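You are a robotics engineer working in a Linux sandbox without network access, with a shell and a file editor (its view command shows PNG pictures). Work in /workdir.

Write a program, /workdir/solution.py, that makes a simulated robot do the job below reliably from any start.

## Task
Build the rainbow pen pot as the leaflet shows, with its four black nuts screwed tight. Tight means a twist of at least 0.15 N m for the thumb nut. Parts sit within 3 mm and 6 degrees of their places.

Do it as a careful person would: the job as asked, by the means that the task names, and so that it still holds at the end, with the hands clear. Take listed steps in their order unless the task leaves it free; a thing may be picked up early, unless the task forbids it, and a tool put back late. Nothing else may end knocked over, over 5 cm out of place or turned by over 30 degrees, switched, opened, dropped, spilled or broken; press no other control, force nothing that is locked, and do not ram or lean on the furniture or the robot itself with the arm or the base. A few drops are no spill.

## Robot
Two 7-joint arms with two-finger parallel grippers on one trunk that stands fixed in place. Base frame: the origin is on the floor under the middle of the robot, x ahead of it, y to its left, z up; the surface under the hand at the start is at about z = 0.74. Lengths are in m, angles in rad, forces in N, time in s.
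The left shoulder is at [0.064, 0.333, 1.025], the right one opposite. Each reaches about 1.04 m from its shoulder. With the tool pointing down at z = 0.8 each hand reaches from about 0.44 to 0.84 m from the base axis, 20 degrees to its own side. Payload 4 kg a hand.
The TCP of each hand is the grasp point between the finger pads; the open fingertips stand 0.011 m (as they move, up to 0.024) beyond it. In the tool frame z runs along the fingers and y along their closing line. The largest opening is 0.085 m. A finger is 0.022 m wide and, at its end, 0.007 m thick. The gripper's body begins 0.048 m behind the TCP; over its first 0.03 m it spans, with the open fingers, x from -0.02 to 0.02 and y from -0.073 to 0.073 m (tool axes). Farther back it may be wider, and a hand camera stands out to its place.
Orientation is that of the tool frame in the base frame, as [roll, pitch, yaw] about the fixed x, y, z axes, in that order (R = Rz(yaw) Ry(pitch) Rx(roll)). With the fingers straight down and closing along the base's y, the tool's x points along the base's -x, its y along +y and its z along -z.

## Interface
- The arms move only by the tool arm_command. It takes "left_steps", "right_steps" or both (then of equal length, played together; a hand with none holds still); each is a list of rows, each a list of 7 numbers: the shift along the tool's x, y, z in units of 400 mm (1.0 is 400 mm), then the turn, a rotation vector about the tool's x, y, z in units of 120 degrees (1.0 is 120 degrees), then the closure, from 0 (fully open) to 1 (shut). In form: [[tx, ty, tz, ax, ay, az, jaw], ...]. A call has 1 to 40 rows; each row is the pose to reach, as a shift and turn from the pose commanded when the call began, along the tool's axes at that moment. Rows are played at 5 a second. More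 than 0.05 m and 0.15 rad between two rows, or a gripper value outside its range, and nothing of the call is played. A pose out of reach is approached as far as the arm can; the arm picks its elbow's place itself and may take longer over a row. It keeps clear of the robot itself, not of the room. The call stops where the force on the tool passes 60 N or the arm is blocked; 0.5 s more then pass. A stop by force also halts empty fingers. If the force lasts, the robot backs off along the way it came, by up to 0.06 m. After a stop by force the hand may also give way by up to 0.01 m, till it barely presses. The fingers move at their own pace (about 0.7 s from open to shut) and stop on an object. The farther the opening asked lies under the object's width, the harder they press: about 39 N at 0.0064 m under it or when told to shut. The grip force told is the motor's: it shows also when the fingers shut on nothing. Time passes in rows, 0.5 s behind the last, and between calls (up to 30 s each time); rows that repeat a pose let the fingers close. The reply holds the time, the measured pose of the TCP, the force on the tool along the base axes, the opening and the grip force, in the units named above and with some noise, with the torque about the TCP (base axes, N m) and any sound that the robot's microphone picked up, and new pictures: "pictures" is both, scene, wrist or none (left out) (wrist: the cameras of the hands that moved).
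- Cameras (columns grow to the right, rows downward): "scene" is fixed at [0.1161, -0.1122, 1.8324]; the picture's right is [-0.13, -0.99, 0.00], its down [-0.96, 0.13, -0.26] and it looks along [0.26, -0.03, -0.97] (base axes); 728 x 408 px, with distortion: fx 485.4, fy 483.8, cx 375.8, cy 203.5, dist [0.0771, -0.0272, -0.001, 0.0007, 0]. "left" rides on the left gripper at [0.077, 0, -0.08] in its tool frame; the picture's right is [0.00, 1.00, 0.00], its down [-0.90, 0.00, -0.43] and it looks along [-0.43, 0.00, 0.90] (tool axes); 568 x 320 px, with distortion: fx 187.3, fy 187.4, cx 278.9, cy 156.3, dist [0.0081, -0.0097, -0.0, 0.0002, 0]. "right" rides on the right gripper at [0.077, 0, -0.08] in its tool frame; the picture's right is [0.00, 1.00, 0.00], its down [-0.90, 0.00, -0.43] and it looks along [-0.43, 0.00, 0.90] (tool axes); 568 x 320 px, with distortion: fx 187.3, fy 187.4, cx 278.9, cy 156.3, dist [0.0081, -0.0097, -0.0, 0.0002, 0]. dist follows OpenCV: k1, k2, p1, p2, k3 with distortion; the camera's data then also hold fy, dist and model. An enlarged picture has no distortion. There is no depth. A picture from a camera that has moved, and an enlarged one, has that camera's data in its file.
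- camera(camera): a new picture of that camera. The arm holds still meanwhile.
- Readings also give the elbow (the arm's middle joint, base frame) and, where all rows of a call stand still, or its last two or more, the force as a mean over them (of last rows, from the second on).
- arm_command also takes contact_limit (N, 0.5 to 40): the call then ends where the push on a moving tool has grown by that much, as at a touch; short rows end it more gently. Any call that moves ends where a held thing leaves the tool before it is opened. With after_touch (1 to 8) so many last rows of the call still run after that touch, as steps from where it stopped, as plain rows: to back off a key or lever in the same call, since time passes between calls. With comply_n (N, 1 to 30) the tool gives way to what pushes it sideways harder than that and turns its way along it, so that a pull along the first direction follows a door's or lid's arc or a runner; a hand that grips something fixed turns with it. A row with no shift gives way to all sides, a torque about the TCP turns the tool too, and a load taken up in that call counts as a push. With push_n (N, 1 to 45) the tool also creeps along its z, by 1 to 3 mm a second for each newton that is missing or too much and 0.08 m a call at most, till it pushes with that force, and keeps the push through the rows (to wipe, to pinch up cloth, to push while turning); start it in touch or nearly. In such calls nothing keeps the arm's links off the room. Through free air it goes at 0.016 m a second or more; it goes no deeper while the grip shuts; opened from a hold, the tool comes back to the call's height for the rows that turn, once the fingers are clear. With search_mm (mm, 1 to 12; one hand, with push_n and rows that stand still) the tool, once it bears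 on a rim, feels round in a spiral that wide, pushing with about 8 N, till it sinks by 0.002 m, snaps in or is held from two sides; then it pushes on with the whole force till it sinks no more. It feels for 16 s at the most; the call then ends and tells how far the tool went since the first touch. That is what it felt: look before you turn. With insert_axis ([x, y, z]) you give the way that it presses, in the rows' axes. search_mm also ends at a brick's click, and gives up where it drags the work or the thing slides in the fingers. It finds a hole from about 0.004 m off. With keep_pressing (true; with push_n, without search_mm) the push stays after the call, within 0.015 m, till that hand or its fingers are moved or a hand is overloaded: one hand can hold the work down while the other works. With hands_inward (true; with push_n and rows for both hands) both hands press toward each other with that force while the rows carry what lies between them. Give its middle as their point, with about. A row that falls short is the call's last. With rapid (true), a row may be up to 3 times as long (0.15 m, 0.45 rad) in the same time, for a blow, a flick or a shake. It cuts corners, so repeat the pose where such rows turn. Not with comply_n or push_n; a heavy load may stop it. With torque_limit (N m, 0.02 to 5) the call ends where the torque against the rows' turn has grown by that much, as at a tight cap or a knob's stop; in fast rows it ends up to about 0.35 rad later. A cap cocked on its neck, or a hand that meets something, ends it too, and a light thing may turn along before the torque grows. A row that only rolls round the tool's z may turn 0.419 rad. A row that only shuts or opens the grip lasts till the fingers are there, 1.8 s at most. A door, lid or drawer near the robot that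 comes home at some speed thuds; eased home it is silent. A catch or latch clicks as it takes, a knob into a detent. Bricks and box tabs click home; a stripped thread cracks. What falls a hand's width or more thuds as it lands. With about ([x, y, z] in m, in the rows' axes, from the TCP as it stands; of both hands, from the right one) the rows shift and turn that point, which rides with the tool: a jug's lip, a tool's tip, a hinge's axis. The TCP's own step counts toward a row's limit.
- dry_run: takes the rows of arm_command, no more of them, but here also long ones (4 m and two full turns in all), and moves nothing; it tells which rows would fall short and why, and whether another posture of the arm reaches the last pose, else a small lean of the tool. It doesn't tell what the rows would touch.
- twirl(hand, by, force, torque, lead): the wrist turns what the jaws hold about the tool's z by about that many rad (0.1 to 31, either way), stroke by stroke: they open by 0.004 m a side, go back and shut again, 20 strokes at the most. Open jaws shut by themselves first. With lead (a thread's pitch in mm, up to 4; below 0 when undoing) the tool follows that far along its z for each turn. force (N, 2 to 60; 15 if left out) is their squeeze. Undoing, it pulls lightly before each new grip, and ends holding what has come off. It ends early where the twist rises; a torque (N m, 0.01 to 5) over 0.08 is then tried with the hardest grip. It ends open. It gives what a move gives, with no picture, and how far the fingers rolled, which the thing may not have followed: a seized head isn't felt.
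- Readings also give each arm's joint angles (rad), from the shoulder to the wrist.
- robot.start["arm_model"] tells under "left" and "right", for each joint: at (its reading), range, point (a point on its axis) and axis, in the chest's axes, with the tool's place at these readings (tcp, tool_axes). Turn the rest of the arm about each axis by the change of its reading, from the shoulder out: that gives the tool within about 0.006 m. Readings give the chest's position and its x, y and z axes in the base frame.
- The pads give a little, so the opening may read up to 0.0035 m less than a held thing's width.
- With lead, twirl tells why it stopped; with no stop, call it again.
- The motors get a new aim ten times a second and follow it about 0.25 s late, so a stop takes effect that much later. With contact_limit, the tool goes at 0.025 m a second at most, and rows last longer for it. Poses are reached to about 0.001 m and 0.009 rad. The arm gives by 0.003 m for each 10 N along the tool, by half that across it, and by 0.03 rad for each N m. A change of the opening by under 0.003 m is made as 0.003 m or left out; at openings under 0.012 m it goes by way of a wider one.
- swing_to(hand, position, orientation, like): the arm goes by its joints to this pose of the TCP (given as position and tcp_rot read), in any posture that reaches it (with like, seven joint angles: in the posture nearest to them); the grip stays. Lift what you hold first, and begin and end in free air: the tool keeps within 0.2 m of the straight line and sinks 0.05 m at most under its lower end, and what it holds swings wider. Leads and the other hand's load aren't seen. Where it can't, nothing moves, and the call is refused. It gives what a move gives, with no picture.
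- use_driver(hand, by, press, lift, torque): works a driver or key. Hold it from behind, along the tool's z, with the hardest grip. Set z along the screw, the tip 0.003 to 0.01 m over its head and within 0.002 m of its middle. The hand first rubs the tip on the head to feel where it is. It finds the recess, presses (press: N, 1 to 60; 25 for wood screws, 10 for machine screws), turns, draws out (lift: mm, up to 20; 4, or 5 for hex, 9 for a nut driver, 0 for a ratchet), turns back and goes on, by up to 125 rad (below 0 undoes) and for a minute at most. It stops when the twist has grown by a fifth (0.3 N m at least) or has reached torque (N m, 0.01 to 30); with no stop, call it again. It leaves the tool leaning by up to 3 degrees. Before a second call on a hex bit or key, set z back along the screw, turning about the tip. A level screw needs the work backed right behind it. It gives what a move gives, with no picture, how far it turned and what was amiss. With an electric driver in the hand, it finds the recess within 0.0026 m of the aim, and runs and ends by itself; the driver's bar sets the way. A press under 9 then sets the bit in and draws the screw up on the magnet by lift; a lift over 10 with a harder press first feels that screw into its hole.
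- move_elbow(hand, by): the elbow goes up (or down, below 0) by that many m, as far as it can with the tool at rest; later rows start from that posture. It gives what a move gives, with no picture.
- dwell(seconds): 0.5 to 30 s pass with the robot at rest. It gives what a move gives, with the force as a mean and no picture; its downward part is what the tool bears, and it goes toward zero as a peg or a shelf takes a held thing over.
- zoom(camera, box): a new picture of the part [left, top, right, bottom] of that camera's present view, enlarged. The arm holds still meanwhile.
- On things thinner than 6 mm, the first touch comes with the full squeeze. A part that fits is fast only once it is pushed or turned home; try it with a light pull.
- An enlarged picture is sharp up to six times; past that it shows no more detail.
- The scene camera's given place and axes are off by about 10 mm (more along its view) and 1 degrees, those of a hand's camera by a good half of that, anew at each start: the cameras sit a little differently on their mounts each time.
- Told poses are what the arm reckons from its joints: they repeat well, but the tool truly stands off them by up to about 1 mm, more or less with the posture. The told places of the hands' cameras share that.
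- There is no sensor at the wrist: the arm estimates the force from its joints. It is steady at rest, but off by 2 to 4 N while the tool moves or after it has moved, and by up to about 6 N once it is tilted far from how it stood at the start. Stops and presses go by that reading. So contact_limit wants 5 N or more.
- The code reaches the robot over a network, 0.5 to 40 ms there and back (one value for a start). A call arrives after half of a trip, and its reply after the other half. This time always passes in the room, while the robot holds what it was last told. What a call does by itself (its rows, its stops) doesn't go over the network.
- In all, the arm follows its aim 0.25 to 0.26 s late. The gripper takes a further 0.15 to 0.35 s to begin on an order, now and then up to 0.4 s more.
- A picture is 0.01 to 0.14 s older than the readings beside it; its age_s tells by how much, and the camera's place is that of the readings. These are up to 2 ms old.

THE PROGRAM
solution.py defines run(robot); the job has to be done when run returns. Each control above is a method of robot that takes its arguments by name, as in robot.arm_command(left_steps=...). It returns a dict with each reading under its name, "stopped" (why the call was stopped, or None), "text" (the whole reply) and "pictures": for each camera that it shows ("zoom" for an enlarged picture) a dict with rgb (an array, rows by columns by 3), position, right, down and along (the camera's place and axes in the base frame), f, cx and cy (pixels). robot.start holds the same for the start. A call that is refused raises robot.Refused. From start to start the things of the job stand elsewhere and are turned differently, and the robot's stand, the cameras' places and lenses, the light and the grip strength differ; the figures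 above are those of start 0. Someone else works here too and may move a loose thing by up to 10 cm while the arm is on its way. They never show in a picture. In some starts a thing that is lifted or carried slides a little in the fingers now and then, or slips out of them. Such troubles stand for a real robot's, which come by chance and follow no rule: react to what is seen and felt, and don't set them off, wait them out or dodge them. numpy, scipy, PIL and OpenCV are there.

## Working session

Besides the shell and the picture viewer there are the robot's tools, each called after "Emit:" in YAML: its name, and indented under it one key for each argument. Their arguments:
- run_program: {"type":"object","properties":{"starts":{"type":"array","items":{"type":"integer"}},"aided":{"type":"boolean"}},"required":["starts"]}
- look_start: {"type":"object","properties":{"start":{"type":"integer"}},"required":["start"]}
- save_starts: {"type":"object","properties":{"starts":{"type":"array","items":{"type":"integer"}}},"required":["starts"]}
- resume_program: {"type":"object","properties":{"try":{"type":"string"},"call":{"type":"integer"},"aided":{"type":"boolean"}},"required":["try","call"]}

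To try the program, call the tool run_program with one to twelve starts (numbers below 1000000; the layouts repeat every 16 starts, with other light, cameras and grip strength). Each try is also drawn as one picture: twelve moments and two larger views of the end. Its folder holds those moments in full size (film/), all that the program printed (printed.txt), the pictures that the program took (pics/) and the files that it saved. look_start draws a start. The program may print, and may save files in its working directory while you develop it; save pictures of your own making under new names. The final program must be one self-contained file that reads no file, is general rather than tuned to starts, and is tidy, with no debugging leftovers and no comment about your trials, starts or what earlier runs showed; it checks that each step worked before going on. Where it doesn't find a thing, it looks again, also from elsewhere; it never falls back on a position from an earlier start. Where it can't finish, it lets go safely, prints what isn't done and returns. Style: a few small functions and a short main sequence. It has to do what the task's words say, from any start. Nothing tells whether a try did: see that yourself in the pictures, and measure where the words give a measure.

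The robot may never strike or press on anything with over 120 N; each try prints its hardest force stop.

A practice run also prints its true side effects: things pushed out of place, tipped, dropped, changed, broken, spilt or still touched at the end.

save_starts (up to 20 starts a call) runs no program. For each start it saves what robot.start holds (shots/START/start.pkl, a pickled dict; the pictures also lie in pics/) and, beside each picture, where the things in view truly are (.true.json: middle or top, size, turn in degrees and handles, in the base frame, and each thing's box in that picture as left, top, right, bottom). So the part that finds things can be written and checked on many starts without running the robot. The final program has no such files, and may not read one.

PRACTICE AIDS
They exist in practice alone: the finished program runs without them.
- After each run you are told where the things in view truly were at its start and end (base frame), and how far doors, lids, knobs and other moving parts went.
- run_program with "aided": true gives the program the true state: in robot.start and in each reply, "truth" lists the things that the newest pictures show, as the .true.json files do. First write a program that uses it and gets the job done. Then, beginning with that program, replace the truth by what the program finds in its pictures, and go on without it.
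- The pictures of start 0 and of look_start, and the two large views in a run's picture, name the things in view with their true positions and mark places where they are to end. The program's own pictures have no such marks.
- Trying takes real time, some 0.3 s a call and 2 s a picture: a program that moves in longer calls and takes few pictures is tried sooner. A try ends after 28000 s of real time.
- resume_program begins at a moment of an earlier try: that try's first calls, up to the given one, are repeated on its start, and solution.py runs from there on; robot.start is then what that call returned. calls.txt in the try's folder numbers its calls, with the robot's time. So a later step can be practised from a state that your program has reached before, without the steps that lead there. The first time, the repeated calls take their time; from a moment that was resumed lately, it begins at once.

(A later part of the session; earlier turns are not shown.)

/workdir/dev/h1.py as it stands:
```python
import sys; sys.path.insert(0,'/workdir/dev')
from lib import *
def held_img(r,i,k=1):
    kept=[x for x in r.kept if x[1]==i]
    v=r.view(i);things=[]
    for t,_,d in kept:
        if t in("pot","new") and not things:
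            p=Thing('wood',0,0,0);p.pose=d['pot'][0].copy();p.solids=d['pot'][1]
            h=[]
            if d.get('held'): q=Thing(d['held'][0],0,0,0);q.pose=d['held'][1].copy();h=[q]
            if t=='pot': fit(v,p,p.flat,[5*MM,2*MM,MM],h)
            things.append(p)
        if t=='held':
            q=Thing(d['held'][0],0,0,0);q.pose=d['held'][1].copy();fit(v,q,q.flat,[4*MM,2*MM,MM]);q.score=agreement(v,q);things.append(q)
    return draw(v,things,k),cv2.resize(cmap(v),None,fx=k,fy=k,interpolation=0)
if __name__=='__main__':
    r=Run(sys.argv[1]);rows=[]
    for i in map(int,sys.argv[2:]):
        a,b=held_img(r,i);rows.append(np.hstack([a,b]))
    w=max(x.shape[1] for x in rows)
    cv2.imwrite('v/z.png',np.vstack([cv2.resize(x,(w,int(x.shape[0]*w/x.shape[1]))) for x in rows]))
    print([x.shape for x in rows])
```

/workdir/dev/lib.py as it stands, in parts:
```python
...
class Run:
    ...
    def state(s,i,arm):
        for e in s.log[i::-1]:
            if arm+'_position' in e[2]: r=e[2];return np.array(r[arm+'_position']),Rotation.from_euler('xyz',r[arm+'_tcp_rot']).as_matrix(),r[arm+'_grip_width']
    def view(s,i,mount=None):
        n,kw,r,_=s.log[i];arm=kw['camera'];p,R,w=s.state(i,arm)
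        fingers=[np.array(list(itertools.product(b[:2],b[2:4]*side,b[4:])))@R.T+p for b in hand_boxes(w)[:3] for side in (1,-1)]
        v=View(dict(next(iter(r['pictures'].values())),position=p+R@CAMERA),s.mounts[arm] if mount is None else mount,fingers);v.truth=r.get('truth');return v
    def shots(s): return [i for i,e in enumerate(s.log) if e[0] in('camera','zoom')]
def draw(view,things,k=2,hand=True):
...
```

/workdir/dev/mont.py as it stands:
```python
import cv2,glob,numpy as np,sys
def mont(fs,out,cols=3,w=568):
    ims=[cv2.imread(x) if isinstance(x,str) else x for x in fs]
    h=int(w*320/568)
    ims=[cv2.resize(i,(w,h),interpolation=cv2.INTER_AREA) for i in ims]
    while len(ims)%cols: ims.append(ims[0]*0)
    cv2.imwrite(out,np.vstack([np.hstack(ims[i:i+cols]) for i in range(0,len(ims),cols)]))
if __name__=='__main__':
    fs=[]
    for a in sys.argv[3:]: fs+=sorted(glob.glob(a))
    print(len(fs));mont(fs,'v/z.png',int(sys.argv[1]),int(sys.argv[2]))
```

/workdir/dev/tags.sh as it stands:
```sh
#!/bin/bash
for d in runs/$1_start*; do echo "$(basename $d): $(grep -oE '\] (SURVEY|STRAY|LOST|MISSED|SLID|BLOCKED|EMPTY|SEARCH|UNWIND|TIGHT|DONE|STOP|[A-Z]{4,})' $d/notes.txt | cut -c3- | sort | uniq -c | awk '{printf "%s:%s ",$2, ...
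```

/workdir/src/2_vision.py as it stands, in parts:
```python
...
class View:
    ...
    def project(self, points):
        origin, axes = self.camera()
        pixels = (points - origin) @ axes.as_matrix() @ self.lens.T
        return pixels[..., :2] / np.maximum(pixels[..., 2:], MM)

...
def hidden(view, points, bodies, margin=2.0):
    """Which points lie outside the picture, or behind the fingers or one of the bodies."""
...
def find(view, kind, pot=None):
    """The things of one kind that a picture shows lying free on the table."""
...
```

```bash
cd /workdir; dev/tags.sh 025; for s in 126 130; do echo == $s; grep -E "steady|TIGHT|turned|twirl|UNWIND|STOP|SEARCH" runs/025_start$s/notes.txt | tail -n +5 | dev/f 175 | head -48; done
```

```text
025_start125: BLOCKED:9 GONE:1 STOP:7 STRAY:1 SURVEY:5 
025_start126: SEARCH:4 STOP:81 STRAY:1 SURVEY:1 TIGHT:12 
025_start127: BLOCKED:19 LOST:1 MISSED:1 SEARCH:1 SLID:3 STOP:28 STRAY:1 SURVEY:2 TIGHT:4 
025_start128: EMPTY:1 MISSED:1 STOP:2 STRAY:2 SURVEY:5 
025_start129: SEARCH:6 SLID:2 STOP:77 STRAY:2 SURVEY:1 TIGHT:11 
025_start130: SEARCH:5 SLID:3 STOP:67 SURVEY:1 TIGHT:10 UNWIND:6 
025_start131: SEARCH:2 SLID:1 STOP:21 SURVEY:1 TIGHT:6 
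025_start132: SEARCH:4 SLID:1 STOP:49 STRAY:2 SURVEY:1 TIGHT:9 
025_start133: BLOCKED:1 EMPTY:1 MISSED:1 SEARCH:4 STOP:56 SURVEY:2 TIGHT:9 TIPPED:1 
025_start134: LOST:1 MISSED:1 STOP:9 STRAY:3 SURVEY:3 TIGHT:4 
025_start135: BLOCKED:3 EMPTY:1 SLID:1 STOP:12 STRAY:2 SURVEY:2 TIGHT:4 
025_start136: STOP:8 SURVEY:1 TIGHT:4 
== 126
[454] steady [0.013, 0.012, 0.007, 0.039, 0.050, 0.028] [0.539, -0.058, 0.865, -1.309, 0.336, -1.255] 0.025 [0.037, 1.021, -0.297, 1.946, -1.969, 0.991, 3.065]
[457] twirl 12.566 6 None [0.589, -0.138, 0.873, -0.304, -0.001, -0.010] 0.038
[459] twirl 12.566 6 None [0.589, -0.138, 0.872, -0.307, -0.004, -0.014] 0.038
[461] STOP run/tighten_nuts/tighten/twirl the twist at the wrist rose to the torque asked for
[461] twirl 0.297 2 the twist at the wrist rose to the torque asked for [0.589, -0.139, 0.873, -0.714, -0.004, -0.002] 0.038
[463] STOP run/tighten_nuts/tighten/twirl the twist at the wrist rose to the torque asked for
[463] twirl 1.03 2 the twist at the wrist rose to the torque asked for [0.590, -0.140, 0.874, -0.768, -0.004, 0.001] 0.038
[465] STOP run/tighten_nuts/tighten/twirl the twist at the wrist rose to the torque asked for
[465] twirl 0.873 2 the twist at the wrist rose to the torque asked for [0.587, -0.140, 0.873, -1.841, -0.001, 0.000] 0.038
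[465] TIGHT True 27.332
[469] twirl 12.566 6 None [0.515, -0.186, 0.873, -0.299, -0.009, 0.008] 0.038
[471] twirl 12.566 6 None [0.515, -0.186, 0.873, -0.298, 0.003, -0.005] 0.038
[473] STOP run/tighten_nuts/tighten/twirl the twist at the wrist rose to the torque asked for
[473] twirl 0.192 2 the twist at the wrist rose to the torque asked for [0.517, -0.189, 0.873, -0.799, -0.004, -0.001] 0.038
[475] STOP run/tighten_nuts/tighten/twirl the twist at the wrist rose to the torque asked for
[475] twirl 0.506 2 the twist at the wrist rose to the torque asked for [0.515, -0.190, 0.873, -1.335, -0.007, 0.007] 0.038
[475] TIGHT True 25.83
[491] turned [0.563, -0.104, 0.86, 2.139, 0.0, 0.0] [0.490, -0.150, 0.86, -1.002, 0.0, 0.0] [0.604, 0.588, 0.323, 1.724, -0.237, 0.866, -1.176]
[500] steady [0.039, 0.050, 0.028, 0.013, 0.012, 0.007] [0.534, -0.059, 0.865, -1.309, 0.336, -1.255] 0.025 [0.072, 1.012, -0.25, 1.958, -1.981, 1.03, 3.054]
[503] twirl 12.566 6 None [0.513, -0.187, 0.873, -0.295, -0.011, 0.004] 0.038
[505] twirl 12.566 6 None [0.510, -0.186, 0.872, -0.306, -0.007, 0.006] 0.038
[507] STOP run/tighten_nuts/tighten/twirl the twist at the wrist rose to the torque asked for
[507] twirl 6.632 9 the twist at the wrist rose to the torque asked for [0.504, -0.186, 0.874, -0.81, -0.006, 0.001] 0.038
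[509] STOP run/tighten_nuts/tighten/twirl the grip shut on nothing
[509] twirl 0.367 1 the grip shut on nothing [0.511, -0.199, 0.872, -1.278, -0.001, -0.015] 0.0
[511] STOP run/tighten_nuts/tighten/twirl the jaws are shut, and hold nothing
[511] twirl 0.0 0 the jaws are shut, and hold nothing [0.514, -0.195, 0.873, -1.276, 0.000, -0.003] 0.0
[513] STOP run/tighten_nuts/tighten/twirl the jaws are shut, and hold nothing
[513] twirl 0.0 0 the jaws are shut, and hold nothing [0.513, -0.195, 0.873, -1.276, 0.000, -0.007] 0.0
[515] STOP run/tighten_nuts/tighten/twirl the jaws are shut, and hold nothing
[515] twirl 0.0 0 the jaws are shut, and hold nothing [0.513, -0.195, 0.873, -1.267, -0.004, -0.005] 0.0
[517] STOP run/tighten_nuts/tighten/twirl the jaws are shut, and hold nothing
[517] twirl 0.0 0 the jaws are shut, and hold nothing [0.513, -0.194, 0.874, -1.269, -0.000, -0.002] 0.0
[517] TIGHT False 32.131
[520] STOP tighten_nuts/tighten/lower/move stopped in row 1 (right hand): the force on the tool changed by as much as was asked; the commanded pose now lies on the row's line,
[521] STOP tighten_nuts/tighten/lower/move stopped in row 1 (right hand): the force on the tool changed by as much as was asked; the commanded pose now lies on the row's line,
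[522] STOP tighten_nuts/tighten/lower/move stopped in row 1 (right hand): the force on the tool changed by as much as was asked; the commanded pose now lies on the row's line,
[523] STOP tighten_nuts/tighten/lower/move stopped in row 1 (right hand): the force on the tool changed by as much as was asked; the commanded pose now lies on the row's line,
[524] STOP tighten_nuts/tighten/lower/move stopped in row 1 (right hand): the force on the tool changed by as much as was asked; the commanded pose now lies on the row's line,
[525] STOP tighten_nuts/tighten/lower/move stopped in row 1 (right hand): the force on the tool changed by as much as was asked; the commanded pose now lies on the row's line,
[526] STOP tighten_nuts/tighten/lower/move stopped in row 1 (right hand): the force on the tool changed by as much as was asked; the commanded pose now lies on the row's line,
[527] STOP tighten_nuts/tighten/lower/move stopped in row 1 (right hand): the force on the tool changed by as much as was asked; the commanded pose now lies on the row's line,
[527] TIGHT False 0
[536] SEARCH [-8.073, 11.828, -159.909]
[543] steady [0.028, 0.048, 0.024, 0.007, 0.013, 0.011] [0.539, -0.052, 0.865, -1.570, 0.0, -1.3] 0.025 [-0.079, 1.093, -0.389, 1.684, -1.415, 0.96, 2.698]
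[546] STOP run/tighten_nuts/tighten/twirl the twist at the wrist rose to the torque asked for
[546] twirl 0.628 2 the twist at the wrist rose to the torque asked for [0.496, -0.175, 0.873, -1.094, 0.001, 0.000] 0.038
[548] STOP run/tighten_nuts/tighten/twirl the grip shut on nothing
== 130
[420] twirl 12.566 5 None [0.341, -0.160, 0.875, -3.632, 0.002, 0.004] 0.038
[431] steady [0.010, 0.006, 0.062, 0.032, 0.025, 0.050] [0.344, -0.150, 0.865, -1.832, -0.336, -1.255] 0.025 [0.332, 1.009, -0.216, 1.962, -1.682, 1.096, 2.976]
[434] twirl 12.566 5 None [0.299, -0.233, 0.873, -3.449, 0.002, -0.002] 0.038
[436] twirl 12.566 5 None [0.298, -0.233, 0.871, -3.456, 0.007, -0.009] 0.038
[438] STOP run/tighten_nuts/tighten/twirl the grip shut on nothing
[438] twirl 5.515 6 the grip shut on nothing [0.301, -0.213, 0.874, -2.732, 0.004, 0.019] 0.0
[440] STOP run/tighten_nuts/tighten/twirl the jaws are shut, and hold nothing
[440] twirl 0.0 0 the jaws are shut, and hold nothing [0.300, -0.236, 0.874, -2.733, -0.003, 0.002] 0.0
[442] STOP run/tighten_nuts/tighten/twirl the jaws are shut, and hold nothing
[442] twirl 0.0 0 the jaws are shut, and hold nothing [0.300, -0.235, 0.874, -2.733, 0.002, -0.002] 0.0
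[444] STOP run/tighten_nuts/tighten/twirl the jaws are shut, and hold nothing
[444] twirl 0.0 0 the jaws are shut, and hold nothing [0.300, -0.235, 0.872, -2.733, 0.002, -0.002] 0.0
[446] STOP run/tighten_nuts/tighten/twirl the jaws are shut, and hold nothing
[446] twirl 0.0 0 the jaws are shut, and hold nothing [0.300, -0.235, 0.874, -2.733, -0.003, 0.002] 0.0
[448] STOP run/tighten_nuts/tighten/twirl the jaws are shut, and hold nothing
[448] twirl 0.0 0 the jaws are shut, and hold nothing [0.300, -0.235, 0.874, -2.733, -0.003, 0.002] 0.0
[448] TIGHT False 30.647
[452] STOP run/tighten_nuts/tighten/twirl the jaws are shut, and hold nothing
[452] twirl 0.0 0 the jaws are shut, and hold nothing [0.375, -0.277, 0.873, -0.304, 0.004, -0.000] 0.0
[454] STOP run/tighten_nuts/tighten/twirl the jaws are shut, and hold nothing
[454] twirl 0.0 0 the jaws are shut, and hold nothing [0.375, -0.277, 0.873, -0.304, -0.000, 0.004] 0.0
[456] STOP run/tighten_nuts/tighten/twirl the jaws are shut, and hold nothing
[456] twirl 0.0 0 the jaws are shut, and hold nothing [0.376, -0.277, 0.873, -0.304, -0.001, -0.003] 0.0
[458] STOP run/tighten_nuts/tighten/twirl the jaws are shut, and hold nothing
[458] twirl 0.0 0 the jaws are shut, and hold nothing [0.375, -0.277, 0.873, -0.304, -0.001, -0.003] 0.0
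[460] STOP run/tighten_nuts/tighten/twirl the jaws are shut, and hold nothing
[460] twirl 0.0 0 the jaws are shut, and hold nothing [0.375, -0.277, 0.874, -0.304, 0.004, 0.002] 0.0
[462] STOP run/tighten_nuts/tighten/twirl the jaws are shut, and hold nothing
[462] twirl 0.0 0 the jaws are shut, and hold nothing [0.375, -0.277, 0.873, -0.304, -0.006, 0.002] 0.0
[464] STOP run/tighten_nuts/tighten/twirl the jaws are shut, and hold nothing
[464] twirl 0.0 0 the jaws are shut, and hold nothing [0.375, -0.277, 0.873, -0.304, -0.001, -0.003] 0.0
[466] STOP run/tighten_nuts/tighten/twirl the jaws are shut, and hold nothing
[466] twirl 0.0 0 the jaws are shut, and hold nothing [0.376, -0.277, 0.873, -0.304, 0.003, 0.002] 0.0
[466] TIGHT False 0.0
[475] SEARCH [-20.155, -1.297, -260.986]
[484] steady [0.007, 0.014, 0.068] [0.338, -0.150, 0.865, -1.570, 0.0, -1.3] 0.025 [0.99, 1.054, 0.557, 2.232, -2.225, 1.719, 2.902]
[487] STOP run/tighten_nuts/tighten/twirl the grip shut on nothing
[487] twirl 1.937 3 the grip shut on nothing [0.245, -0.215, 0.871, -1.749, -0.005, -0.011] 0.0
[489] STOP run/tighten_nuts/tighten/twirl the jaws are shut, and hold nothing
[489] twirl 0.0 0 the jaws are shut, and hold nothing [0.276, -0.221, 0.874, -1.749, -0.000, -0.004] 0.0
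[491] STOP run/tighten_nuts/tighten/twirl the jaws are shut, and hold nothing
[491] twirl 0.0 0 the jaws are shut, and hold nothing [0.276, -0.220, 0.873, -1.749, 0.006, 0.002] 0.0
[493] STOP run/tighten_nuts/tighten/twirl the jaws are shut, and hold nothing
[493] twirl 0.0 0 the jaws are shut, and hold nothing [0.276, -0.220, 0.873, -1.749, -0.004, -0.001] 0.0
[495] STOP run/tighten_nuts/tighten/twirl the jaws are shut, and hold nothing
[495] twirl 0.0 0 the jaws are shut, and hold nothing [0.276, -0.220, 0.874, -1.749, -0.000, 0.005] 0.0
[497] STOP run/tighten_nuts/tighten/twirl the jaws are shut, and hold nothing
[497] twirl 0.0 0 the jaws are shut, and hold nothing [0.276, -0.220, 0.873, -1.751, -0.000, -0.001] 0.0
```

```bash
cd /workdir && cat > dev/tw.py <<'E'
import sys; sys.path.insert(0,'/workdir/dev')
from lib import *
def short(s): return '' if not s else 'T' if 'torque asked' in s else 'NOTHING' if 'nothing' in s else s[:40]
for n in sys.argv[1:]:
    r=Run(n);print('==',n);line='';k=0
    for i,(name,kw,d,who) in enumerate(r.log):
        if who.endswith('steady/move') and kw.get('left_steps',[[0]*7])[-1][6]>.99:
            print(line);k+=1
            if k>3: break
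            line=' hold@%s w%.1f:'%(np.round(d['left_position'][:2],3),d['left_grip_width']*1000);p0=np.array(d['left_position'])
        if name=='twirl' and 'tighten' in who and d['strokes']:
            line+=' %.1f/%d%s'%(d['fingers rolled'],d['strokes'],short(d['stopped']))
            if d['stopped']: line+='(w%.1f,F%.0f)'%(d['left_grip_width']*1000,np.linalg.norm(d['left_ft_force']))
        if who.endswith('tighten/lift/move'): line+=' |'
    else: print(line)
E
python3 dev/tw.py 025_start{126,127,129,130,131,132,133,134,135,136}; python3 - <<'E'
import sys; sys.path.insert(0,'/workdir/dev')
from lib import *
r=Run('025_start126')
for i in (507,): print(r.log[i][2]['text'][:2500])
E
```

```text
== 025_start126

 hold@[ 0.539 -0.058] w25.2: 12.6/6 12.6/6 0.3/2T(w25.2,F5) 1.0/2T(w25.2,F5) 0.9/2T(w25.2,F6) | 12.6/6 12.6/6 0.2/2T(w25.2,F5) 0.5/2T(w25.2,F5) |
 hold@[ 0.534 -0.059] w25.2: 12.6/6 12.6/6 6.6/9T(w24.8,F3) 0.4/1NOTHING(w25.2,F4) | |
 hold@[ 0.541 -0.049] w25.6: 0.6/2T(w25.6,F2) 2.9/5NOTHING(w24.8,F2) | |
== 025_start127

 hold@[ 0.455 -0.036] w25.7: 12.6/6 12.6/7 0.0/2T(w25.7,F3) 0.0/2T(w25.7,F4) | 12.6/5 12.6/5 0.6/2T(w25.7,F4) 0.0/2T(w25.7,F3) |
 hold@[ 0.451 -0.036] w25.7: 12.6/5 12.6/5 0.2/2T(w25.2,F2) 0.0/2T(w25.2,F3) | 12.6/6 12.6/6 0.0/2T(w25.2,F3) 0.0/2T(w25.2,F4) |
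== 025_start129

 hold@[ 0.513 -0.178] w25.5: 12.6/5 12.6/5 3.1/4NOTHING(w24.8,F6) | |
 hold@[ 0.51  -0.176] w24.8: 4.0/5T(w24.8,F6) 3.1/5T(w24.8,F5) 3.5/2NOTHING(w24.8,F8) | | |
 hold@[ 0.507 -0.174] w25.5: 12.6/5 12.6/5 3.2/5T(w25.5,F3) 0.4/2T(w25.5,F3) | 12.6/5 12.6/5 0.5/2T(w25.5,F3) 1.2/3NOTHING(w25.5,F6) |
== 025_start130

 hold@[ 0.345 -0.15 ] w25.6: 12.6/5 12.6/5 5.5/6NOTHING(w25.6,F4) | |
 hold@[ 0.338 -0.151] w25.2: 1.9/3NOTHING(w25.2,F5) | | |
 hold@[ 0.337 -0.152] w25.2: 12.6/6 12.6/5 1.2/2T(w25.2,F4) 0.0/2T(w25.2,F5) | 12.6/5 11.9/6T(w25.2,F3) 1.5/3NOTHING(w25.2,F5) |
== 025_start131

 hold@[ 0.434 -0.12 ] w25.5: 12.6/5 12.6/5 0.4/2T(w25.2,F0) 0.0/2T(w25.2,F1) | 12.6/5 12.6/5 2.8/3NOTHING(w25.2,F3) |
 hold@[ 0.366 -0.065] w25.5: 0.0/2T(w25.5,F2) 0.0/2T(w25.2,F3) |
 hold@[ 0.362 -0.064] w25.5: 12.6/5 12.6/5 1.6/3T(w25.5,F1) 0.5/2T(w25.5,F2) | 12.6/5 7.6/4 5.7/4T(w24.7,F1) 0.5/1NOTHING(w24.7,F2) |
== 025_start132

 hold@[ 0.416 -0.176] w25.6: 12.6/5 12.6/5 0.2/2T(w25.6,F3) 0.0/2T(w25.6,F3) | 12.6/5 12.6/5 1.7/3NOTHING(w24.8,F3) |
 hold@[ 0.418 -0.175] w25.6: 0.2/2T(w25.6,F2) 1.5/3T(w25.6,F2) 0.4/2T(w25.6,F2) |
 hold@[ 0.416 -0.175] w25.6: 12.6/5 12.6/5 0.5/3T(w24.8,F2) 0.5/2NOTHING(w25.2,F3) | |
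== 025_start133

 hold@[ 0.394 -0.099] w25.6: 12.6/5 12.6/5 0.3/2T(w25.6,F3) 2.0/4T(w25.6,F4) 0.9/3T(w25.6,F6) | 12.6/5 12.6/5 0.4/2T(w25.6,F2) 1.4/3T(w25.6,F3) |
 hold@[ 0.307 -0.076] w25.6: 3.9/4NOTHING(w24.8,F2) |
 hold@[ 0.307 -0.075] w25.6: 3.4/4NOTHING(w25.6,F3) |
== 025_start134

 hold@[ 0.366 -0.049] w25.6: 9.3/4 12.6/5 3.4/4T(w25.6,F2) 0.0/2T(w25.6,F1) | 12.6/6 12.6/6 0.5/2T(w25.2,F2) 0.0/2T(w25.2,F1) | 12.6/5 12.6/5 0.2/2T(w25.2,F4) 0.0/2T(w25.2,F3) |
 hold@[ 0.363 -0.046] w25.6: 12.6/5 12.6/5 0.2/2T(w25.6,F2) 0.0/2T(w25.6,F3) |
== 025_start135

 hold@[ 0.584 -0.199] w24.9: 12.6/6 12.6/6 0.0/2T(w24.9,F7) 0.0/2T(w24.9,F6) | 12.6/5 12.6/5 0.6/2T(w24.9,F8) 0.0/2T(w24.9,F8) |
 hold@[ 0.58  -0.204] w25.6: 12.6/5 12.6/5 0.0/2T(w25.3,F5) 0.0/2T(w25.3,F6) | 12.6/6 12.6/6 0.0/2T(w24.9,F6) 0.0/2T(w24.9,F4) |
== 025_start136

 hold@[ 0.46  -0.102] w25.6: 12.6/5 12.6/5 0.0/2T(w25.6,F3) 0.0/2T(w25.6,F2) | 12.6/5 12.6/5 0.2/2T(w25.6,F2) 0.0/2T(w25.6,F2) |
 hold@[ 0.455 -0.102] w25.6: 12.6/5 12.6/5 0.0/2T(w25.6,F2) 0.0/2T(w25.6,F1) | 12.6/5 12.6/5 0.4/2T(w25.6,F0) 0.0/2T(w25.6,F2) |
time: 1509.9
left_position: [0.5336, -0.0594, 0.8651]
left_tcp_rot: [3.136, -1.3, -1.309]
left_ft_force: [1.0, 2.0, 1.8]
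left_mean force: [1.52, 1.74, 1.73]
left_moment: [0.24, 0.48, 0.05]
left_grip_width: 0.0248
left_grasp_force: 26.6
left_joint angles: [0.073, 1.012, -0.248, 1.958, -1.981, 1.033, 3.056]
left_elbow: [0.416, 0.3099, 1.2491]
right_position: [0.5048, -0.1865, 0.8741]
right_tcp_rot: [3.138, 0.005, -0.81]
right_ft_force: [1.0, 0.4, 1.5]
right_mean force: [0.98, 0.3, 1.5]
right_moment: [-0.08, 0.09, -0.02]
right_grip_width: 0.0384
right_grasp_force: 0.0
right_joint angles: [0.482, 0.567, 0.264, 1.695, -0.183, 0.909, -0.955]
right_elbow: [0.2641, -0.2299, 1.379]
chest position: [0.0001, -0.0001, 1.0247]
chest axes: [[1.0, 0.0, 0.0], [0.0, 1.0, 0.0], [0.0, 0.0, 1.0]]
fingers rolled: 6.632
strokes: 9
stopped: the twist at the wrist rose to the torque asked for
```

```bash
cd /workdir && cat dev/q2.py dev/resume.py; grep -n "" runs/025_start126/calls.txt | sed -n 440,456p | cut -c1-150; grep -E "^\[4[345]" runs/025_start126/notes.txt | dev/f 150; python3 - <<'E'
import sys; sys.path.insert(0,'/workdir/dev')
from lib import *
for s in range(125,137):
    r=Run('025_start%d'%s)
    g={a:max(e[2].get(a+'_grasp_force',0) for e in r.log) for a in('left','right')}
    m=np.array([e[2]['right_moment'][2] for e in r.log if 'right_moment' in e[2] and 'left_steps' in e[1]])
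    i=next((i for i,e in enumerate(r.log) if 'tighten_nuts' in e[3]),None)
    print(s,g,'static Mz sd %.3f'%np.diff(m).std(),'tighten starts',i, r.log[i-1][2].get('time') if i else '')
E
```

```text
def run(robot):
    table = resumed(robot, (0.4525,-0.2268,3.162), 20, M13)
    table.left.park()
    tighten_nuts(table)
    note("DONE")
    table.right.park()


def resumed(robot, pose, count, mounts):
    robot.start = dict(robot.start)
    robot.start["arm_model"] = {"left": {"point": [0, np.array([0.0641, 0.3335, 0.0])]}, "right": {"point": [0, np.array([0.0591, -0.3353, 0.0])]}}
    pic = dict(f=187.3, cx=278.9, cy=156.3, rgb=np.zeros((320, 568, 3)))
    robot.start["pictures"] = {"left": pic, "right": pic}
    job = Table(robot)
    job.pot = Thing("wood", *pose)
    for kind, slot in [(k, s) for k, ss in layers() for s in ss][:count]:
        job.pot.solids.append((kind, place(SHAPES[kind], slot)))
    job.right.mount[:], job.left.mount[:] = np.array(mounts) / 1000
    job.right.calibrated = job.left.calibrated = True
    job.leaflet = np.zeros((0, 3))
    return job
M13 = [[-4.94, 4.31, 4.16, -3.24, 4.15, 8.32], [-0.22, 2.70, 1.62, 2.55, -7.91, -4.54]]
def last(key, arm="right"):
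    return np.array(next(e[2][arm + "_" + key] for e in REC.log[::-1] if arm + "_" + key in e[2]))
440:440 858.5 s arm_command
441:441 858.5 s zoom
442:442 860.3 s arm_command
443:443 861.4 s arm_command
444:444 920.5 s twirl
445:445 921.9 s arm_command
446:446 922.6 s arm_command
447:447 922.6 s zoom
448:448 926.8 s arm_command
449:449 926.8 s zoom
450:450 930.0 s arm_command
451:451 934.5 s arm_command
452:452 935.4 s arm_command
453:453 939.9 s arm_command
454:454 941.2 s arm_command
455:455 942.1 s arm_command
456:456 943.9 s arm_command
[43] same [0.0, 0.0, 0.0] 0.631
[43] pot [-0.319, -0.169, 7.215] 0.765
[45] down 0 [-0.138, -0.077, 0.001]
[430] posture nut False [0.119, 0.542, 0.561, 0.670, 0.819]
[430] seen nut [-1.504, 0.514] 1.0
[435] held nut [-0.603, 1.053, 15.651] 0.877 0.025 []
[441] same [0.0, 0.0, 0.5] 0.272
[441] pot [0.693, -0.199, 2.101] 0.944
[443] down 0 [-0.737, 0.219, 0.698]
[444] twirl 12.566 6 None [0.542, -0.067, 0.876, -0.973, -0.006, 0.015] 0.038
[447] new nut 1.0 0.939
[449] pot [0.773, -1.351, 0.782] 0.903
[454] steady [0.013, 0.012, 0.007, 0.039, 0.050, 0.028] [0.539, -0.058, 0.865, -1.309, 0.336, -1.255] 0.025 [0.037, 1.021, -0.297, 1.946, -1.969, 0.99
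[457] twirl 12.566 6 None [0.589, -0.138, 0.873, -0.304, -0.001, -0.010] 0.038
[459] twirl 12.566 6 None [0.589, -0.138, 0.872, -0.307, -0.004, -0.014] 0.038
125 {'left': 37.2, 'right': 37.6} static Mz sd 0.093 tighten starts None 
126 {'left': 27.6, 'right': 27.6} static Mz sd 0.077 tighten starts 448 None
127 {'left': 44.5, 'right': 44.6} static Mz sd 0.056 tighten starts 527 None
128 {'left': 0.3, 'right': 32.6} static Mz sd 0.079 tighten starts None 
129 {'left': 25.4, 'right': 25.6} static Mz sd 0.044 tighten starts 413 None
130 {'left': 27.6, 'right': 27.7} static Mz sd 0.063 tighten starts 424 None
131 {'left': 34.4, 'right': 34.6} static Mz sd 0.043 tighten starts 421 None
132 {'left': 27.7, 'right': 27.5} static Mz sd 0.062 tighten starts 410 None
133 {'left': 24.8, 'right': 24.4} static Mz sd 0.078 tighten starts 487 None
134 {'left': 43.3, 'right': 43.6} static Mz sd 0.051 tighten starts 522 None
135 {'left': 39.5, 'right': 39.5} static Mz sd 0.066 tighten starts 475 None
136 {'left': 43.6, 'right': 43.6} static Mz sd 0.044 tighten starts 427 None
```

```bash
cd /workdir && for s in 125 128; do echo == $s; grep -E "SURVEY|GONE|EMPTY|MISSED|STOP|LOST|STRAY|new nut|twirl|BLOCKED" runs/025_start$s/notes.txt | dev/f 150 | uniq -f1; done; python3 - <<'E'
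import cv2,numpy as np
ims=[cv2.imread('runs/025_start%d/film.png'%s) for s in (125,128)]
cv2.imwrite('v/z.png',np.vstack([im[620:980] for im in ims]))
E
```

```text
== 125
[29] SURVEY bebebebeblblgrgrnunununuororpupurereyeye 20 [0.517, -0.226, 0.749, 0.0, 0.0, 3.131] 722
[359] BLOCKED
[361] STOP add/thread_on/lower/move stopped in row 1 (right hand): the force on the tool changed by as much as was asked; the commanded pose now lies 
[361] BLOCKED
[365] STOP add/thread_on/lower/move stopped in row 1 (right hand): the force on the tool changed by as much as was asked; the commanded pose now lies 
[365] BLOCKED
[367] STOP add/thread_on/lower/move stopped in row 1 (right hand): the force on the tool changed by as much as was asked; the commanded pose now lies 
[367] BLOCKED
[371] STOP add/thread_on/lower/move stopped in row 1 (right hand): the force on the tool changed by as much as was asked; the commanded pose now lies 
[371] BLOCKED
[373] STOP add/thread_on/lower/move stopped in row 1 (right hand): the force on the tool changed by as much as was asked; the commanded pose now lies 
[374] STOP run/run/add/twirl the grip shut on nothing
[374] twirl 5.061 2 the grip shut on nothing [0.558, -0.272, 0.880, -0.367, -0.003, 0.002] 0.0
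[377] new nut 0.022 0.853
[381] new nut 0.0 0.864
[385] new nut 0.023 0.827
[385] GONE nut
[413] SURVEY nununu 3 [0.515, -0.227, 0.749, 0.0, 0.0, 3.113] 722
[415] STRAY orange [0.278, -0.745, 1.576] 0.454
[430] BLOCKED
[433] twirl 12.566 5 None [0.472, -0.27, 0.875, -3.180, 0.008, -0.005] 0.038
[436] new nut 0.877 0.946
[452] STOP add/thread_on/lower/move stopped in row 1 (right hand): the force on the tool changed by as much as was asked; the commanded pose now lies 
[452] BLOCKED
[455] twirl 12.566 5 None [0.557, -0.274, 0.875, -1.618, -0.013, -0.009] 0.038
[458] new nut 0.918 0.923
[474] twirl 12.566 6 None [0.561, -0.188, 0.876, -1.634, 0.001, 0.001] 0.038
[477] new nut 0.974 0.952
[505] SURVEY  0 [0.515, -0.227, 0.749, 0.0, 0.0, 3.090] 722
== 128
[29] SURVEY bebebebeblblgrgrnunununuororpupurereyeye 20 [0.316, -0.172, 0.749, 0.0, 0.0, 2.007] 722
[89] MISSED orange 0.0 [0.628, -0.531, 0.1]
[91] EMPTY orange
[119] SURVEY bebebebeblblgrgrnununuorpupuyeye 16 [0.317, -0.173, 0.749, 0.0, 0.0, 2.021] 722
[228] STRAY nut [0.315, 0.175, 0.705] 0.422
[373] twirl 12.566 5 None [0.377, -0.193, 0.875, -1.142, -0.004, -0.007] 0.038
[376] new nut 0.92 0.924
[391] STOP add/thread_on/lower/move stopped in row 1 (right hand): the force on the tool changed by as much as was asked; the commanded pose now lies 
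[392] twirl 12.566 6 None [0.297, -0.229, 0.876, 0.412, -0.011, -0.004] 0.038
[395] new nut 0.897 0.915
[397] STRAY nut [0.208, -0.317, 2.441] 0.666
[407] STOP add/put_down/lower/move stopped in row 4 (right hand): the force on the tool changed by as much as was asked; the commanded pose now lies o
[426] twirl 12.566 6 None [0.345, -0.112, 0.876, -1.163, -0.002, 0.002] 0.038
[429] new nut 0.473 0.522
[457] SURVEY  0 [0.319, -0.170, 0.749, 0.0, 0.0, 1.982] 722
```

View /workdir/v/z.png

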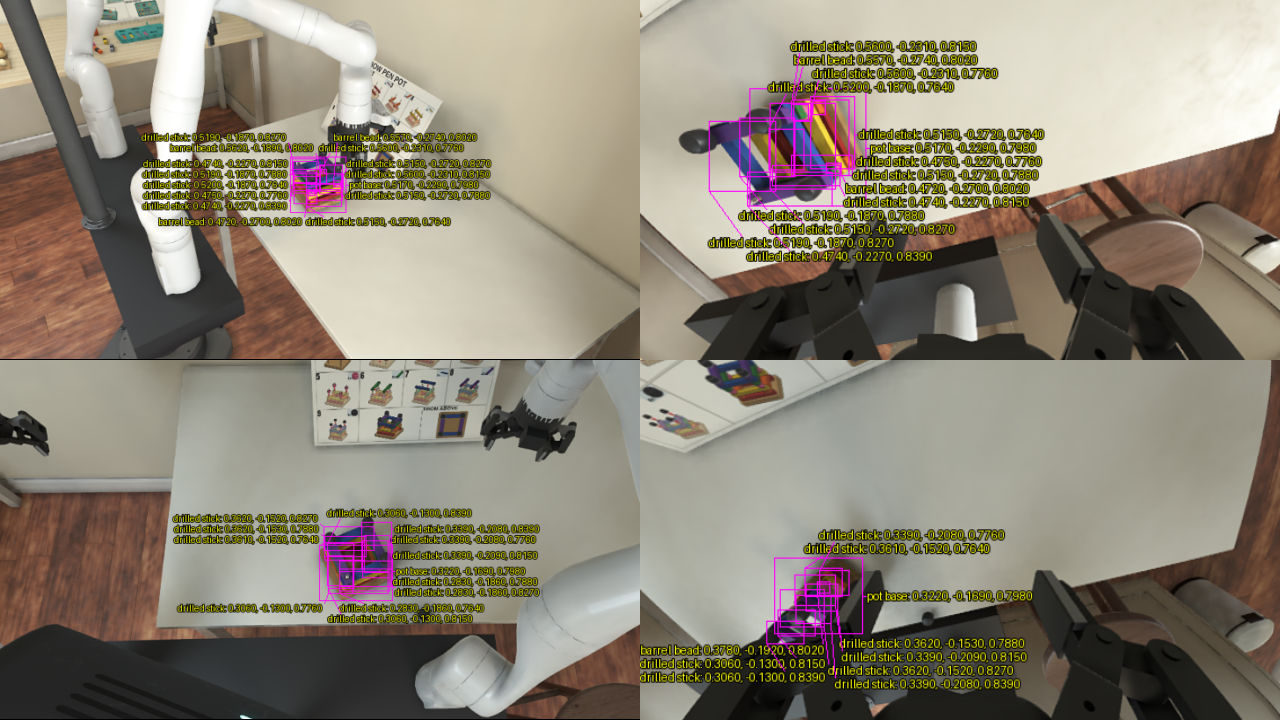

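```bash
cd /workdir && awk -F'[][ ]' '$2>=338 && $2<=377' runs/025_start125/notes.txt | grep -v -E "STOP|BLOCKED" | dev/f 130; echo; awk -F'[][ ]' '$2>=395 && $2<=430' runs/025_start128/notes.txt | dev/f 130; python3 - <<'E'
import sys; sys.path.insert(0,'/workdir/dev')
from lib import *
from h1 import held_img
r=Run('025_start125');a=[held_img(r,i)[0] for t,i,d in r.kept if 338<=i<=377 and t in('held','pot','new')]
r=Run('025_start128');b=[draw(r.view(i),[],1) for i in r.shots() if 396<=i<=412]
ims=[cv2.resize(x,(568,320)) for x in a+b];print(len(a),len(b))
ims+= [ims[0]*0]*(-len(ims)%3)
cv2.imwrite('v/z.png',np.vstack([np.hstack(ims[i:i+3]) for i in range(0,len(ims),3)]))
E
```

```text
[339] same [0.0, 0.0, 0.0] 0.548
[339] pot [-0.249, -0.057, -0.507] 0.899
[341] down 0 [0.378, 0.348, -0.499]
[344] new purple 0.991 0.893
[344] grip right nut [0.61, -0.391, 0.765, 6.277, 0.0, 0.0] shift 0.0 cost 0.0 False
[346] posture nut False [0.149, 0.574, 0.551, 0.727, 0.881]
[346] seen nut [-2.135, -0.775] 1.0
[351] held nut [-0.596, 0.385, 15.847] 0.955 0.025 []
[357] same [0.0, 0.0, 0.5] 0.387
[357] pot [0.104, 0.386, 0.235] 0.925
[359] down 0 [0.357, -0.084, 4.402]
[361] down 1 [0.157, 0.715, 6.002]
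[363] down 2 [0.257, -1.784, 4.502]
[365] down 3 [0.057, 0.515, 5.702]
[367] down 4 [-1.442, 0.015, 5.602]
[369] down 5 [0.857, -1.684, 4.302]
[371] down 6 [-0.042, 1.715, 5.502]
[373] down 7 [-1.342, -1.784, 2.702]
[374] twirl 5.061 2 the grip shut on nothing [0.558, -0.272, 0.880, -0.367, -0.003, 0.002] 0.0
[377] new nut 0.022 0.853

[395] new nut 0.897 0.915
[395] grip right nut [0.290, -0.399, 0.767, 5.837, -0.180, 0.086] shift 0.0 cost 5.200 False
[397] STRAY nut [0.208, -0.317, 2.441] 0.666
[397] posture nut False [0.220, 0.514, 0.711, 0.690, 0.518]
[397] seen nut [-0.723, -0.472] 0.965
[397] grip right nut [0.289, -0.400, 0.767, 5.837, -0.180, 0.086] shift 0.0 cost 5.200 False
[399] posture nut False [0.230, 0.502, 0.621, 0.988, 0.655]
[399] seen nut [-0.342, 0.085] 0.965
[404] free 6.080 [0.44, -0.3, 0.749, 0.0, 0.0, 0.732]
[407] STOP add/put_down/lower/move stopped in row 4 (right hand): the force on the tool changed by as much as was asked; the comma
[410] grip right nut [0.44, -0.3, 0.765, 6.229, 0.0, 0.0] shift 0.0 cost 0.000 False
[412] posture nut False [0.380, 0.580, 0.743, 0.836, 0.689]
[412] seen nut [-0.046, -1.045] 0.857
[417] held nut [0.076, 0.770, 15.648] 0.843 0.025 []
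[423] same [0.0, 0.0, 0.0] 0.258
[423] pot [-0.311, 0.893, 3.735] 0.919
[425] down 0 [0.909, 0.371, 1.601]
[426] twirl 12.566 6 None [0.345, -0.112, 0.876, -1.163, -0.002, 0.002] 0.038
[429] new nut 0.473 0.522
5 3
```

View /workdir/v/z.png

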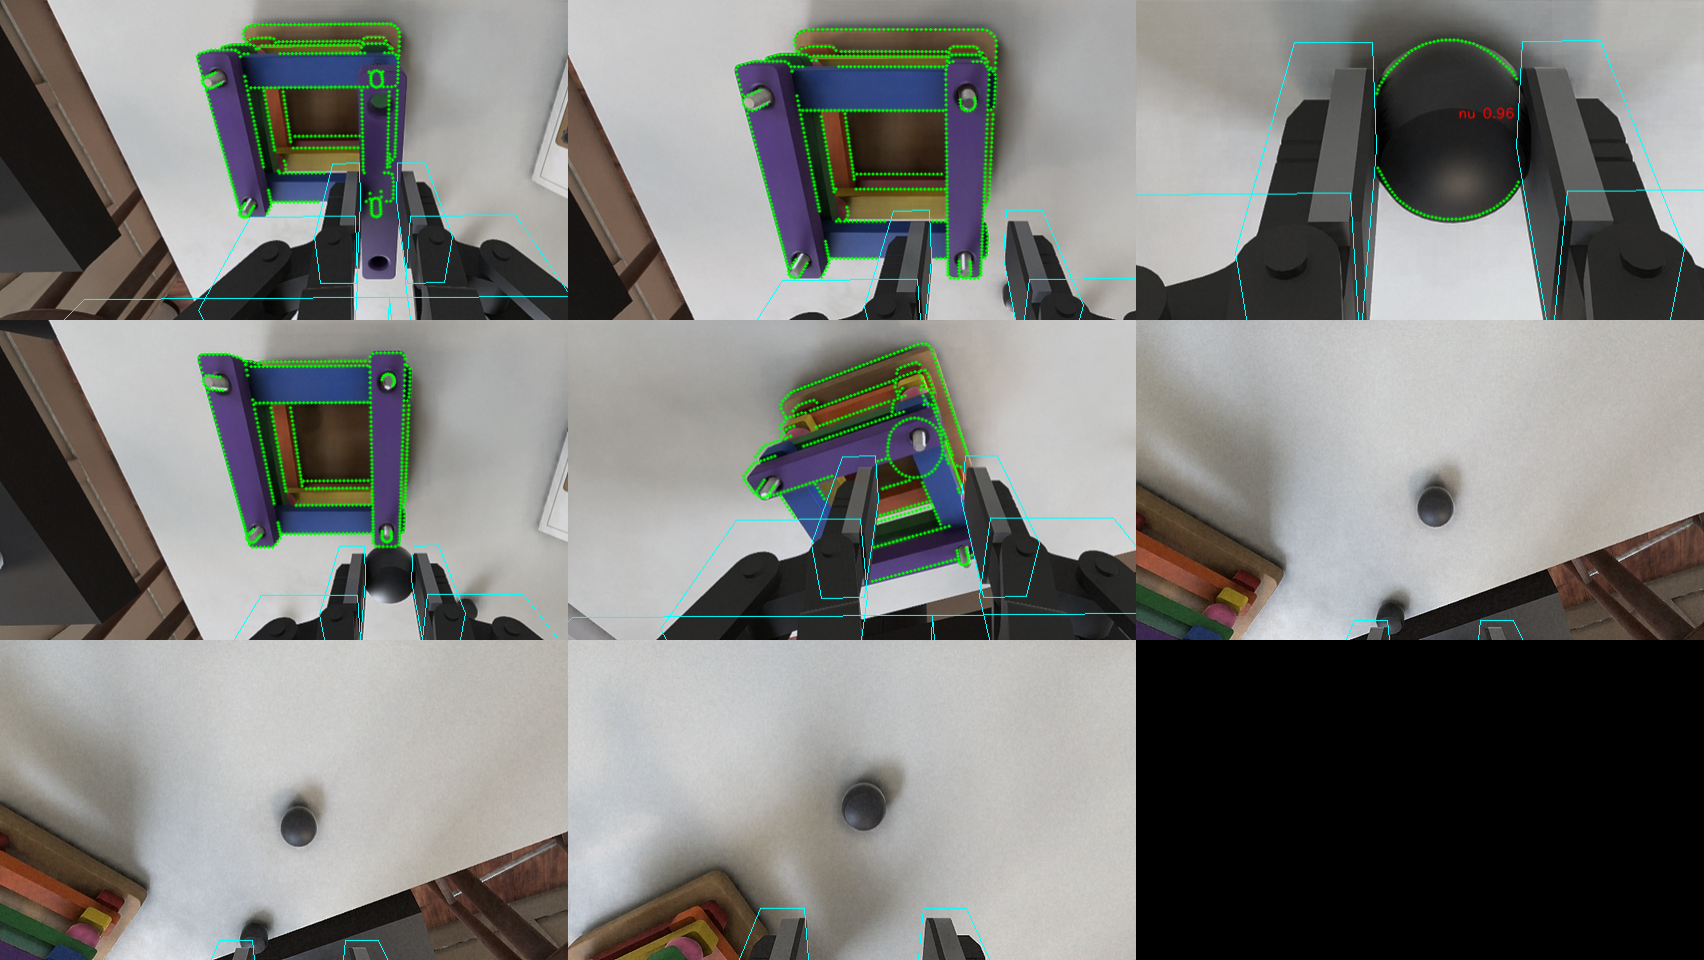

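```bash
cd /workdir && python3 - <<'E'
import sys; sys.path.insert(0,'/workdir/dev')
from lib import *
r=Run('025_start128')
for t,i,d in r.kept:
    if t=='survey': print(i,[p[:2].round(3).tolist() for k,p in d['loose'] if k=='nut'])
for i,e in enumerate(r.log):
    tx=e[2].get('text','') if i else ''
    if 'sound' in tx or 'heard' in tx: print(i,[l for l in tx.split('\n') if 'sound' in l or 'heard' in l])
ims=[];P=np.array([0.208,-0.317,0.75])
for i in r.shots():
    if 'sweep' in r.log[i][3] and r.log[i][1]['camera']=='right' and i<460:
        v=r.view(i);u=v.project(P)
        if 10<u[0]<558 and 10<u[1]<310 and not hidden(v,P[None],[])[0]:
            im=draw(v,[x for x in find(v,'nut')],3);u=(u*3).astype(int)
            im=cv2.copyMakeBorder(im,120,120,120,120,0)[u[1]:u[1]+240,u[0]:u[0]+240].copy()
            cv2.putText(im,str(i),(5,20),0,.6,(0,0,255),2);ims.append(im)
print(len(ims));ims+= [ims[0]*0]*(-len(ims)%6)
cv2.imwrite('v/z.png',np.vstack([np.hstack(ims[i:i+6]) for i in range(0,len(ims),6)]))
E
```

```text
29 [[0.491, -0.365], [0.554, -0.361], [0.288, -0.399], [0.206, -0.314]]
119 [[0.491, -0.366], [0.287, -0.398], [0.554, -0.361]]
457 []
486 []
514 []
11
```

View /workdir/v/z.png

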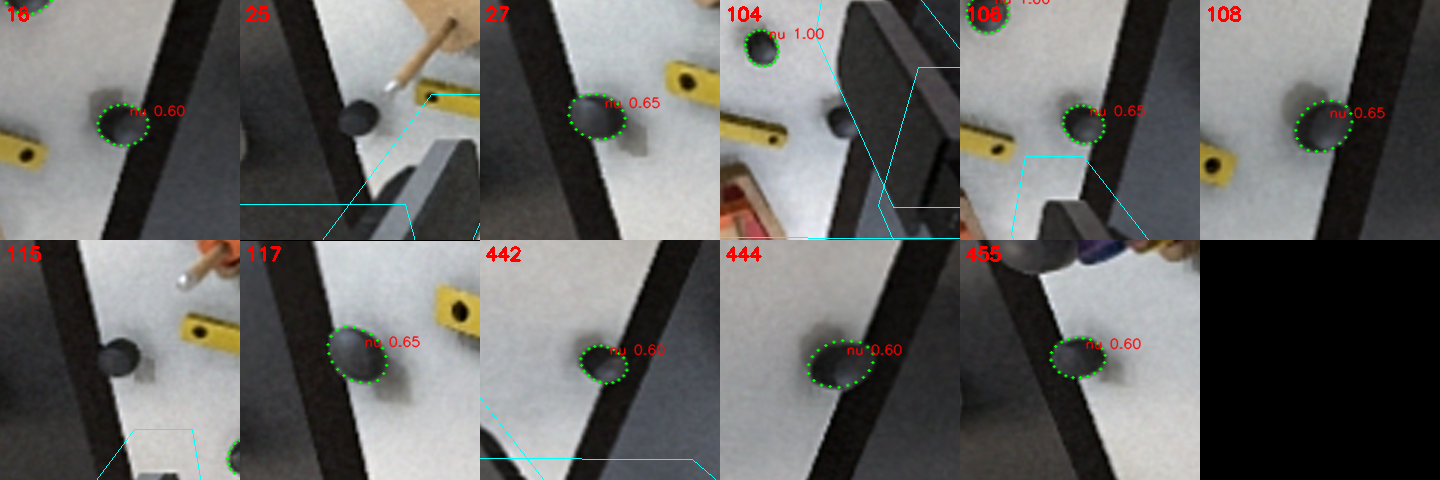

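```bash
cd /workdir && cat > dev/nb.py <<'E'
import sys; sys.path.insert(0,'/workdir/dev')
from lib import *
import re
first=[]
for d in sorted(sum((glob.glob(f'runs/{b}_*') for b in sys.argv[1:]),[])):
    r=None;kind=None;seq=[];out=[]
    for l in open(d+'/notes.txt'):
        w=l.split()
        if len(w)<4: continue
        if w[2]=='held': kind=w[3];seq=[];ins=eval(l[l.index('[',2):l.index(']',l.index('[',2))+1])
        if w[2]=='down' and kind=='nut':
            r=r or Run(d[5:]);i=int(w[0][1:]);p,R,_=r.state(i,'right');e=np.array(eval(l[l.index('[',2):]))
            f=(np.array(r.log[i][2]['right_ft_force'])-r.log[i-1][2]['right_ft_force'])
            seq.append((*(e@R)[:2],e[2],*(f@R)))
        if w[2]=='new' and w[3]=='nut' and seq:
            if len(seq)==1 and seq[0][2]<4: first.append(seq[0])
            elif seq[0][2]<10: print(d[5:],'in%.1f,%.1f'%tuple(ins[:2]),' '.join('(%.1f,%.1f z%.1f F%.0f,%.0f,%.0f)'%s for s in seq[:9]),w[4][:4])
            seq=[]
first=np.array(first);print(len(first),first.mean(0),first.std(0),np.percentile(first[:,2],[0,25,50,75,95,100]))
E
python3 dev/nb.py 021 023 024 025
```

```text
<string>:1: SyntaxWarning: list indices must be integers or slices, not tuple; perhaps you missed a comma?
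Traceback (most recent call last):
  File "/workdir/dev/nb.py", line 12, in <module>
    r=r or Run(d[5:]);i=int(w[0][1:]);p,R,_=r.state(i,'right');e=np.array(eval(l[l.index('[',2):]))
                                                                          ~~~~^^^^^^^^^^^^^^^^^^^^
  File "<string>", line 1, in <module>
TypeError: list indices must be integers or slices, not tuple
```

```bash
cd /workdir && sed -i "s/e=np.array(eval(l\[l.index('\[',2):\]))/e=np.array(eval(l[l.index('[',2):l.index(']',l.index('[',2))+1]))/" dev/nb.py && python3 dev/nb.py 023 024 025
```

```text
023_start101 in1.1,0.7 (-0.0,0.5 z4.9 F-1,0,-0) (0.4,0.5 z4.7 F1,1,-1) (0.1,-0.6 z5.1 F1,-1,-2) (-0.9,-0.3 z1.5 F1,0,-5) 0.95
023_start103 in0.1,0.4 (-0.4,0.1 z5.1 F1,-1,-1) (0.0,0.2 z5.1 F-2,-0,-2) (0.2,0.3 z5.1 F-0,-0,-3) (0.2,-0.6 z5.5 F-1,-0,1) (-1.2,0.2 z1.3 F0,2,-7) 0.94
023_start103 in0.2,0.7 (0.1,-0.3 z5.5 F0,-0,-4) (-0.3,-0.7 z2.1 F0,-0,-1) 0.94
023_start103 in-0.1,0.5 (-0.7,0.9 z5.4 F-0,-1,-7) (-0.6,0.9 z5.2 F-1,0,-8) (-1.4,0.7 z1.6 F-2,1,-4) 0.91
023_start108 in-0.1,0.3 (0.2,0.3 z4.5 F-0,-0,1) (-0.4,-0.1 z3.9 F0,1,-1) (-0.3,0.1 z3.8 F-2,1,-8) (0.9,-1.6 z5.3 F-1,-1,0) (-2.7,1.8 z-0.0 F-1,3,-2) 1.0
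023_start108 in-1.2,0.3 (1.0,-0.3 z4.4 F-0,1,-9) (-0.9,-0.6 z0.6 F-1,1,-2) 0.97
023_start99 in0.3,0.4 (0.2,0.4 z4.9 F0,1,-0) (0.6,-0.5 z1.6 F1,0,-3) 0.94
023_start99 in0.4,0.3 (-0.7,-0.7 z5.1 F-0,1,0) (-0.7,-0.4 z1.5 F-2,-1,-4) 0.90
024_start116 in0.6,-0.7 (0.9,-0.5 z8.9 F0,-0,-0) 0.07
025_start125 in-0.6,0.4 (-0.1,0.4 z4.4 F-1,-1,-9) (0.7,0.2 z6.0 F0,-0,-1) (-1.8,0.3 z4.5 F-0,-0,-9) (0.5,0.1 z5.7 F1,-0,-2) (-0.0,-1.4 z5.6 F-1,-0,-1) (-1.7,0.9 z4.3 F-1,-2,-8) (1.7,-0.1 z5.5 F1,-0,-2) (-1.8,-1.3 z2.7 F-0,-0,4) 0.02
025_start125 in0.9,0.6 (0.3,0.3 z4.4 F-1,2,-8) (-0.7,0.2 z1.1 F-0,2,-4) 0.87
025_start125 in0.0,0.6 (0.1,0.5 z4.9 F-1,-0,-1) (-1.1,-0.0 z1.2 F-2,0,-5) 0.91
025_start127 in-0.7,1.1 (-0.7,0.6 z5.5 F-0,-0,-0) (1.7,-0.8 z6.6 F-0,0,-2) (-1.8,0.3 z1.6 F-2,2,-5) 0.92
025_start127 in-0.1,1.1 (0.3,-0.1 z5.2 F-0,-1,0) (-0.7,0.0 z4.4 F-1,1,-2) (0.2,0.2 z5.0 F-2,-0,-2) (0.4,-0.6 z5.4 F1,-2,-1) (-1.6,-0.3 z1.1 F-0,1,-4) 0.95
025_start127 in-0.2,1.0 (-0.3,0.1 z5.2 F-1,-3,0) (-0.8,-1.5 z1.4 F-2,1,-2) 0.91
025_start133 in0.3,1.3 (-0.1,-0.5 z5.1 F3,0,-0) (-1.6,0.4 z1.6 F-1,1,-5) 0.95
025_start135 in0.4,1.6 (0.0,0.4 z5.1 F-1,0,1) (-1.4,-0.1 z1.9 F0,-0,-1) 0.93
025_start135 in0.3,1.8 (-0.6,-0.1 z4.6 F1,1,-8) (-0.8,1.2 z1.2 F-1,1,-4) 0.89
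71 [-0.1896 -0.0083  1.4857 -0.3968 -0.1904 -2.8358] [0.3721 0.3738 0.4203 1.046  1.1637 1.5121] [-0.203   1.3493  1.5986  1.7986  1.8998  2.0976]
```

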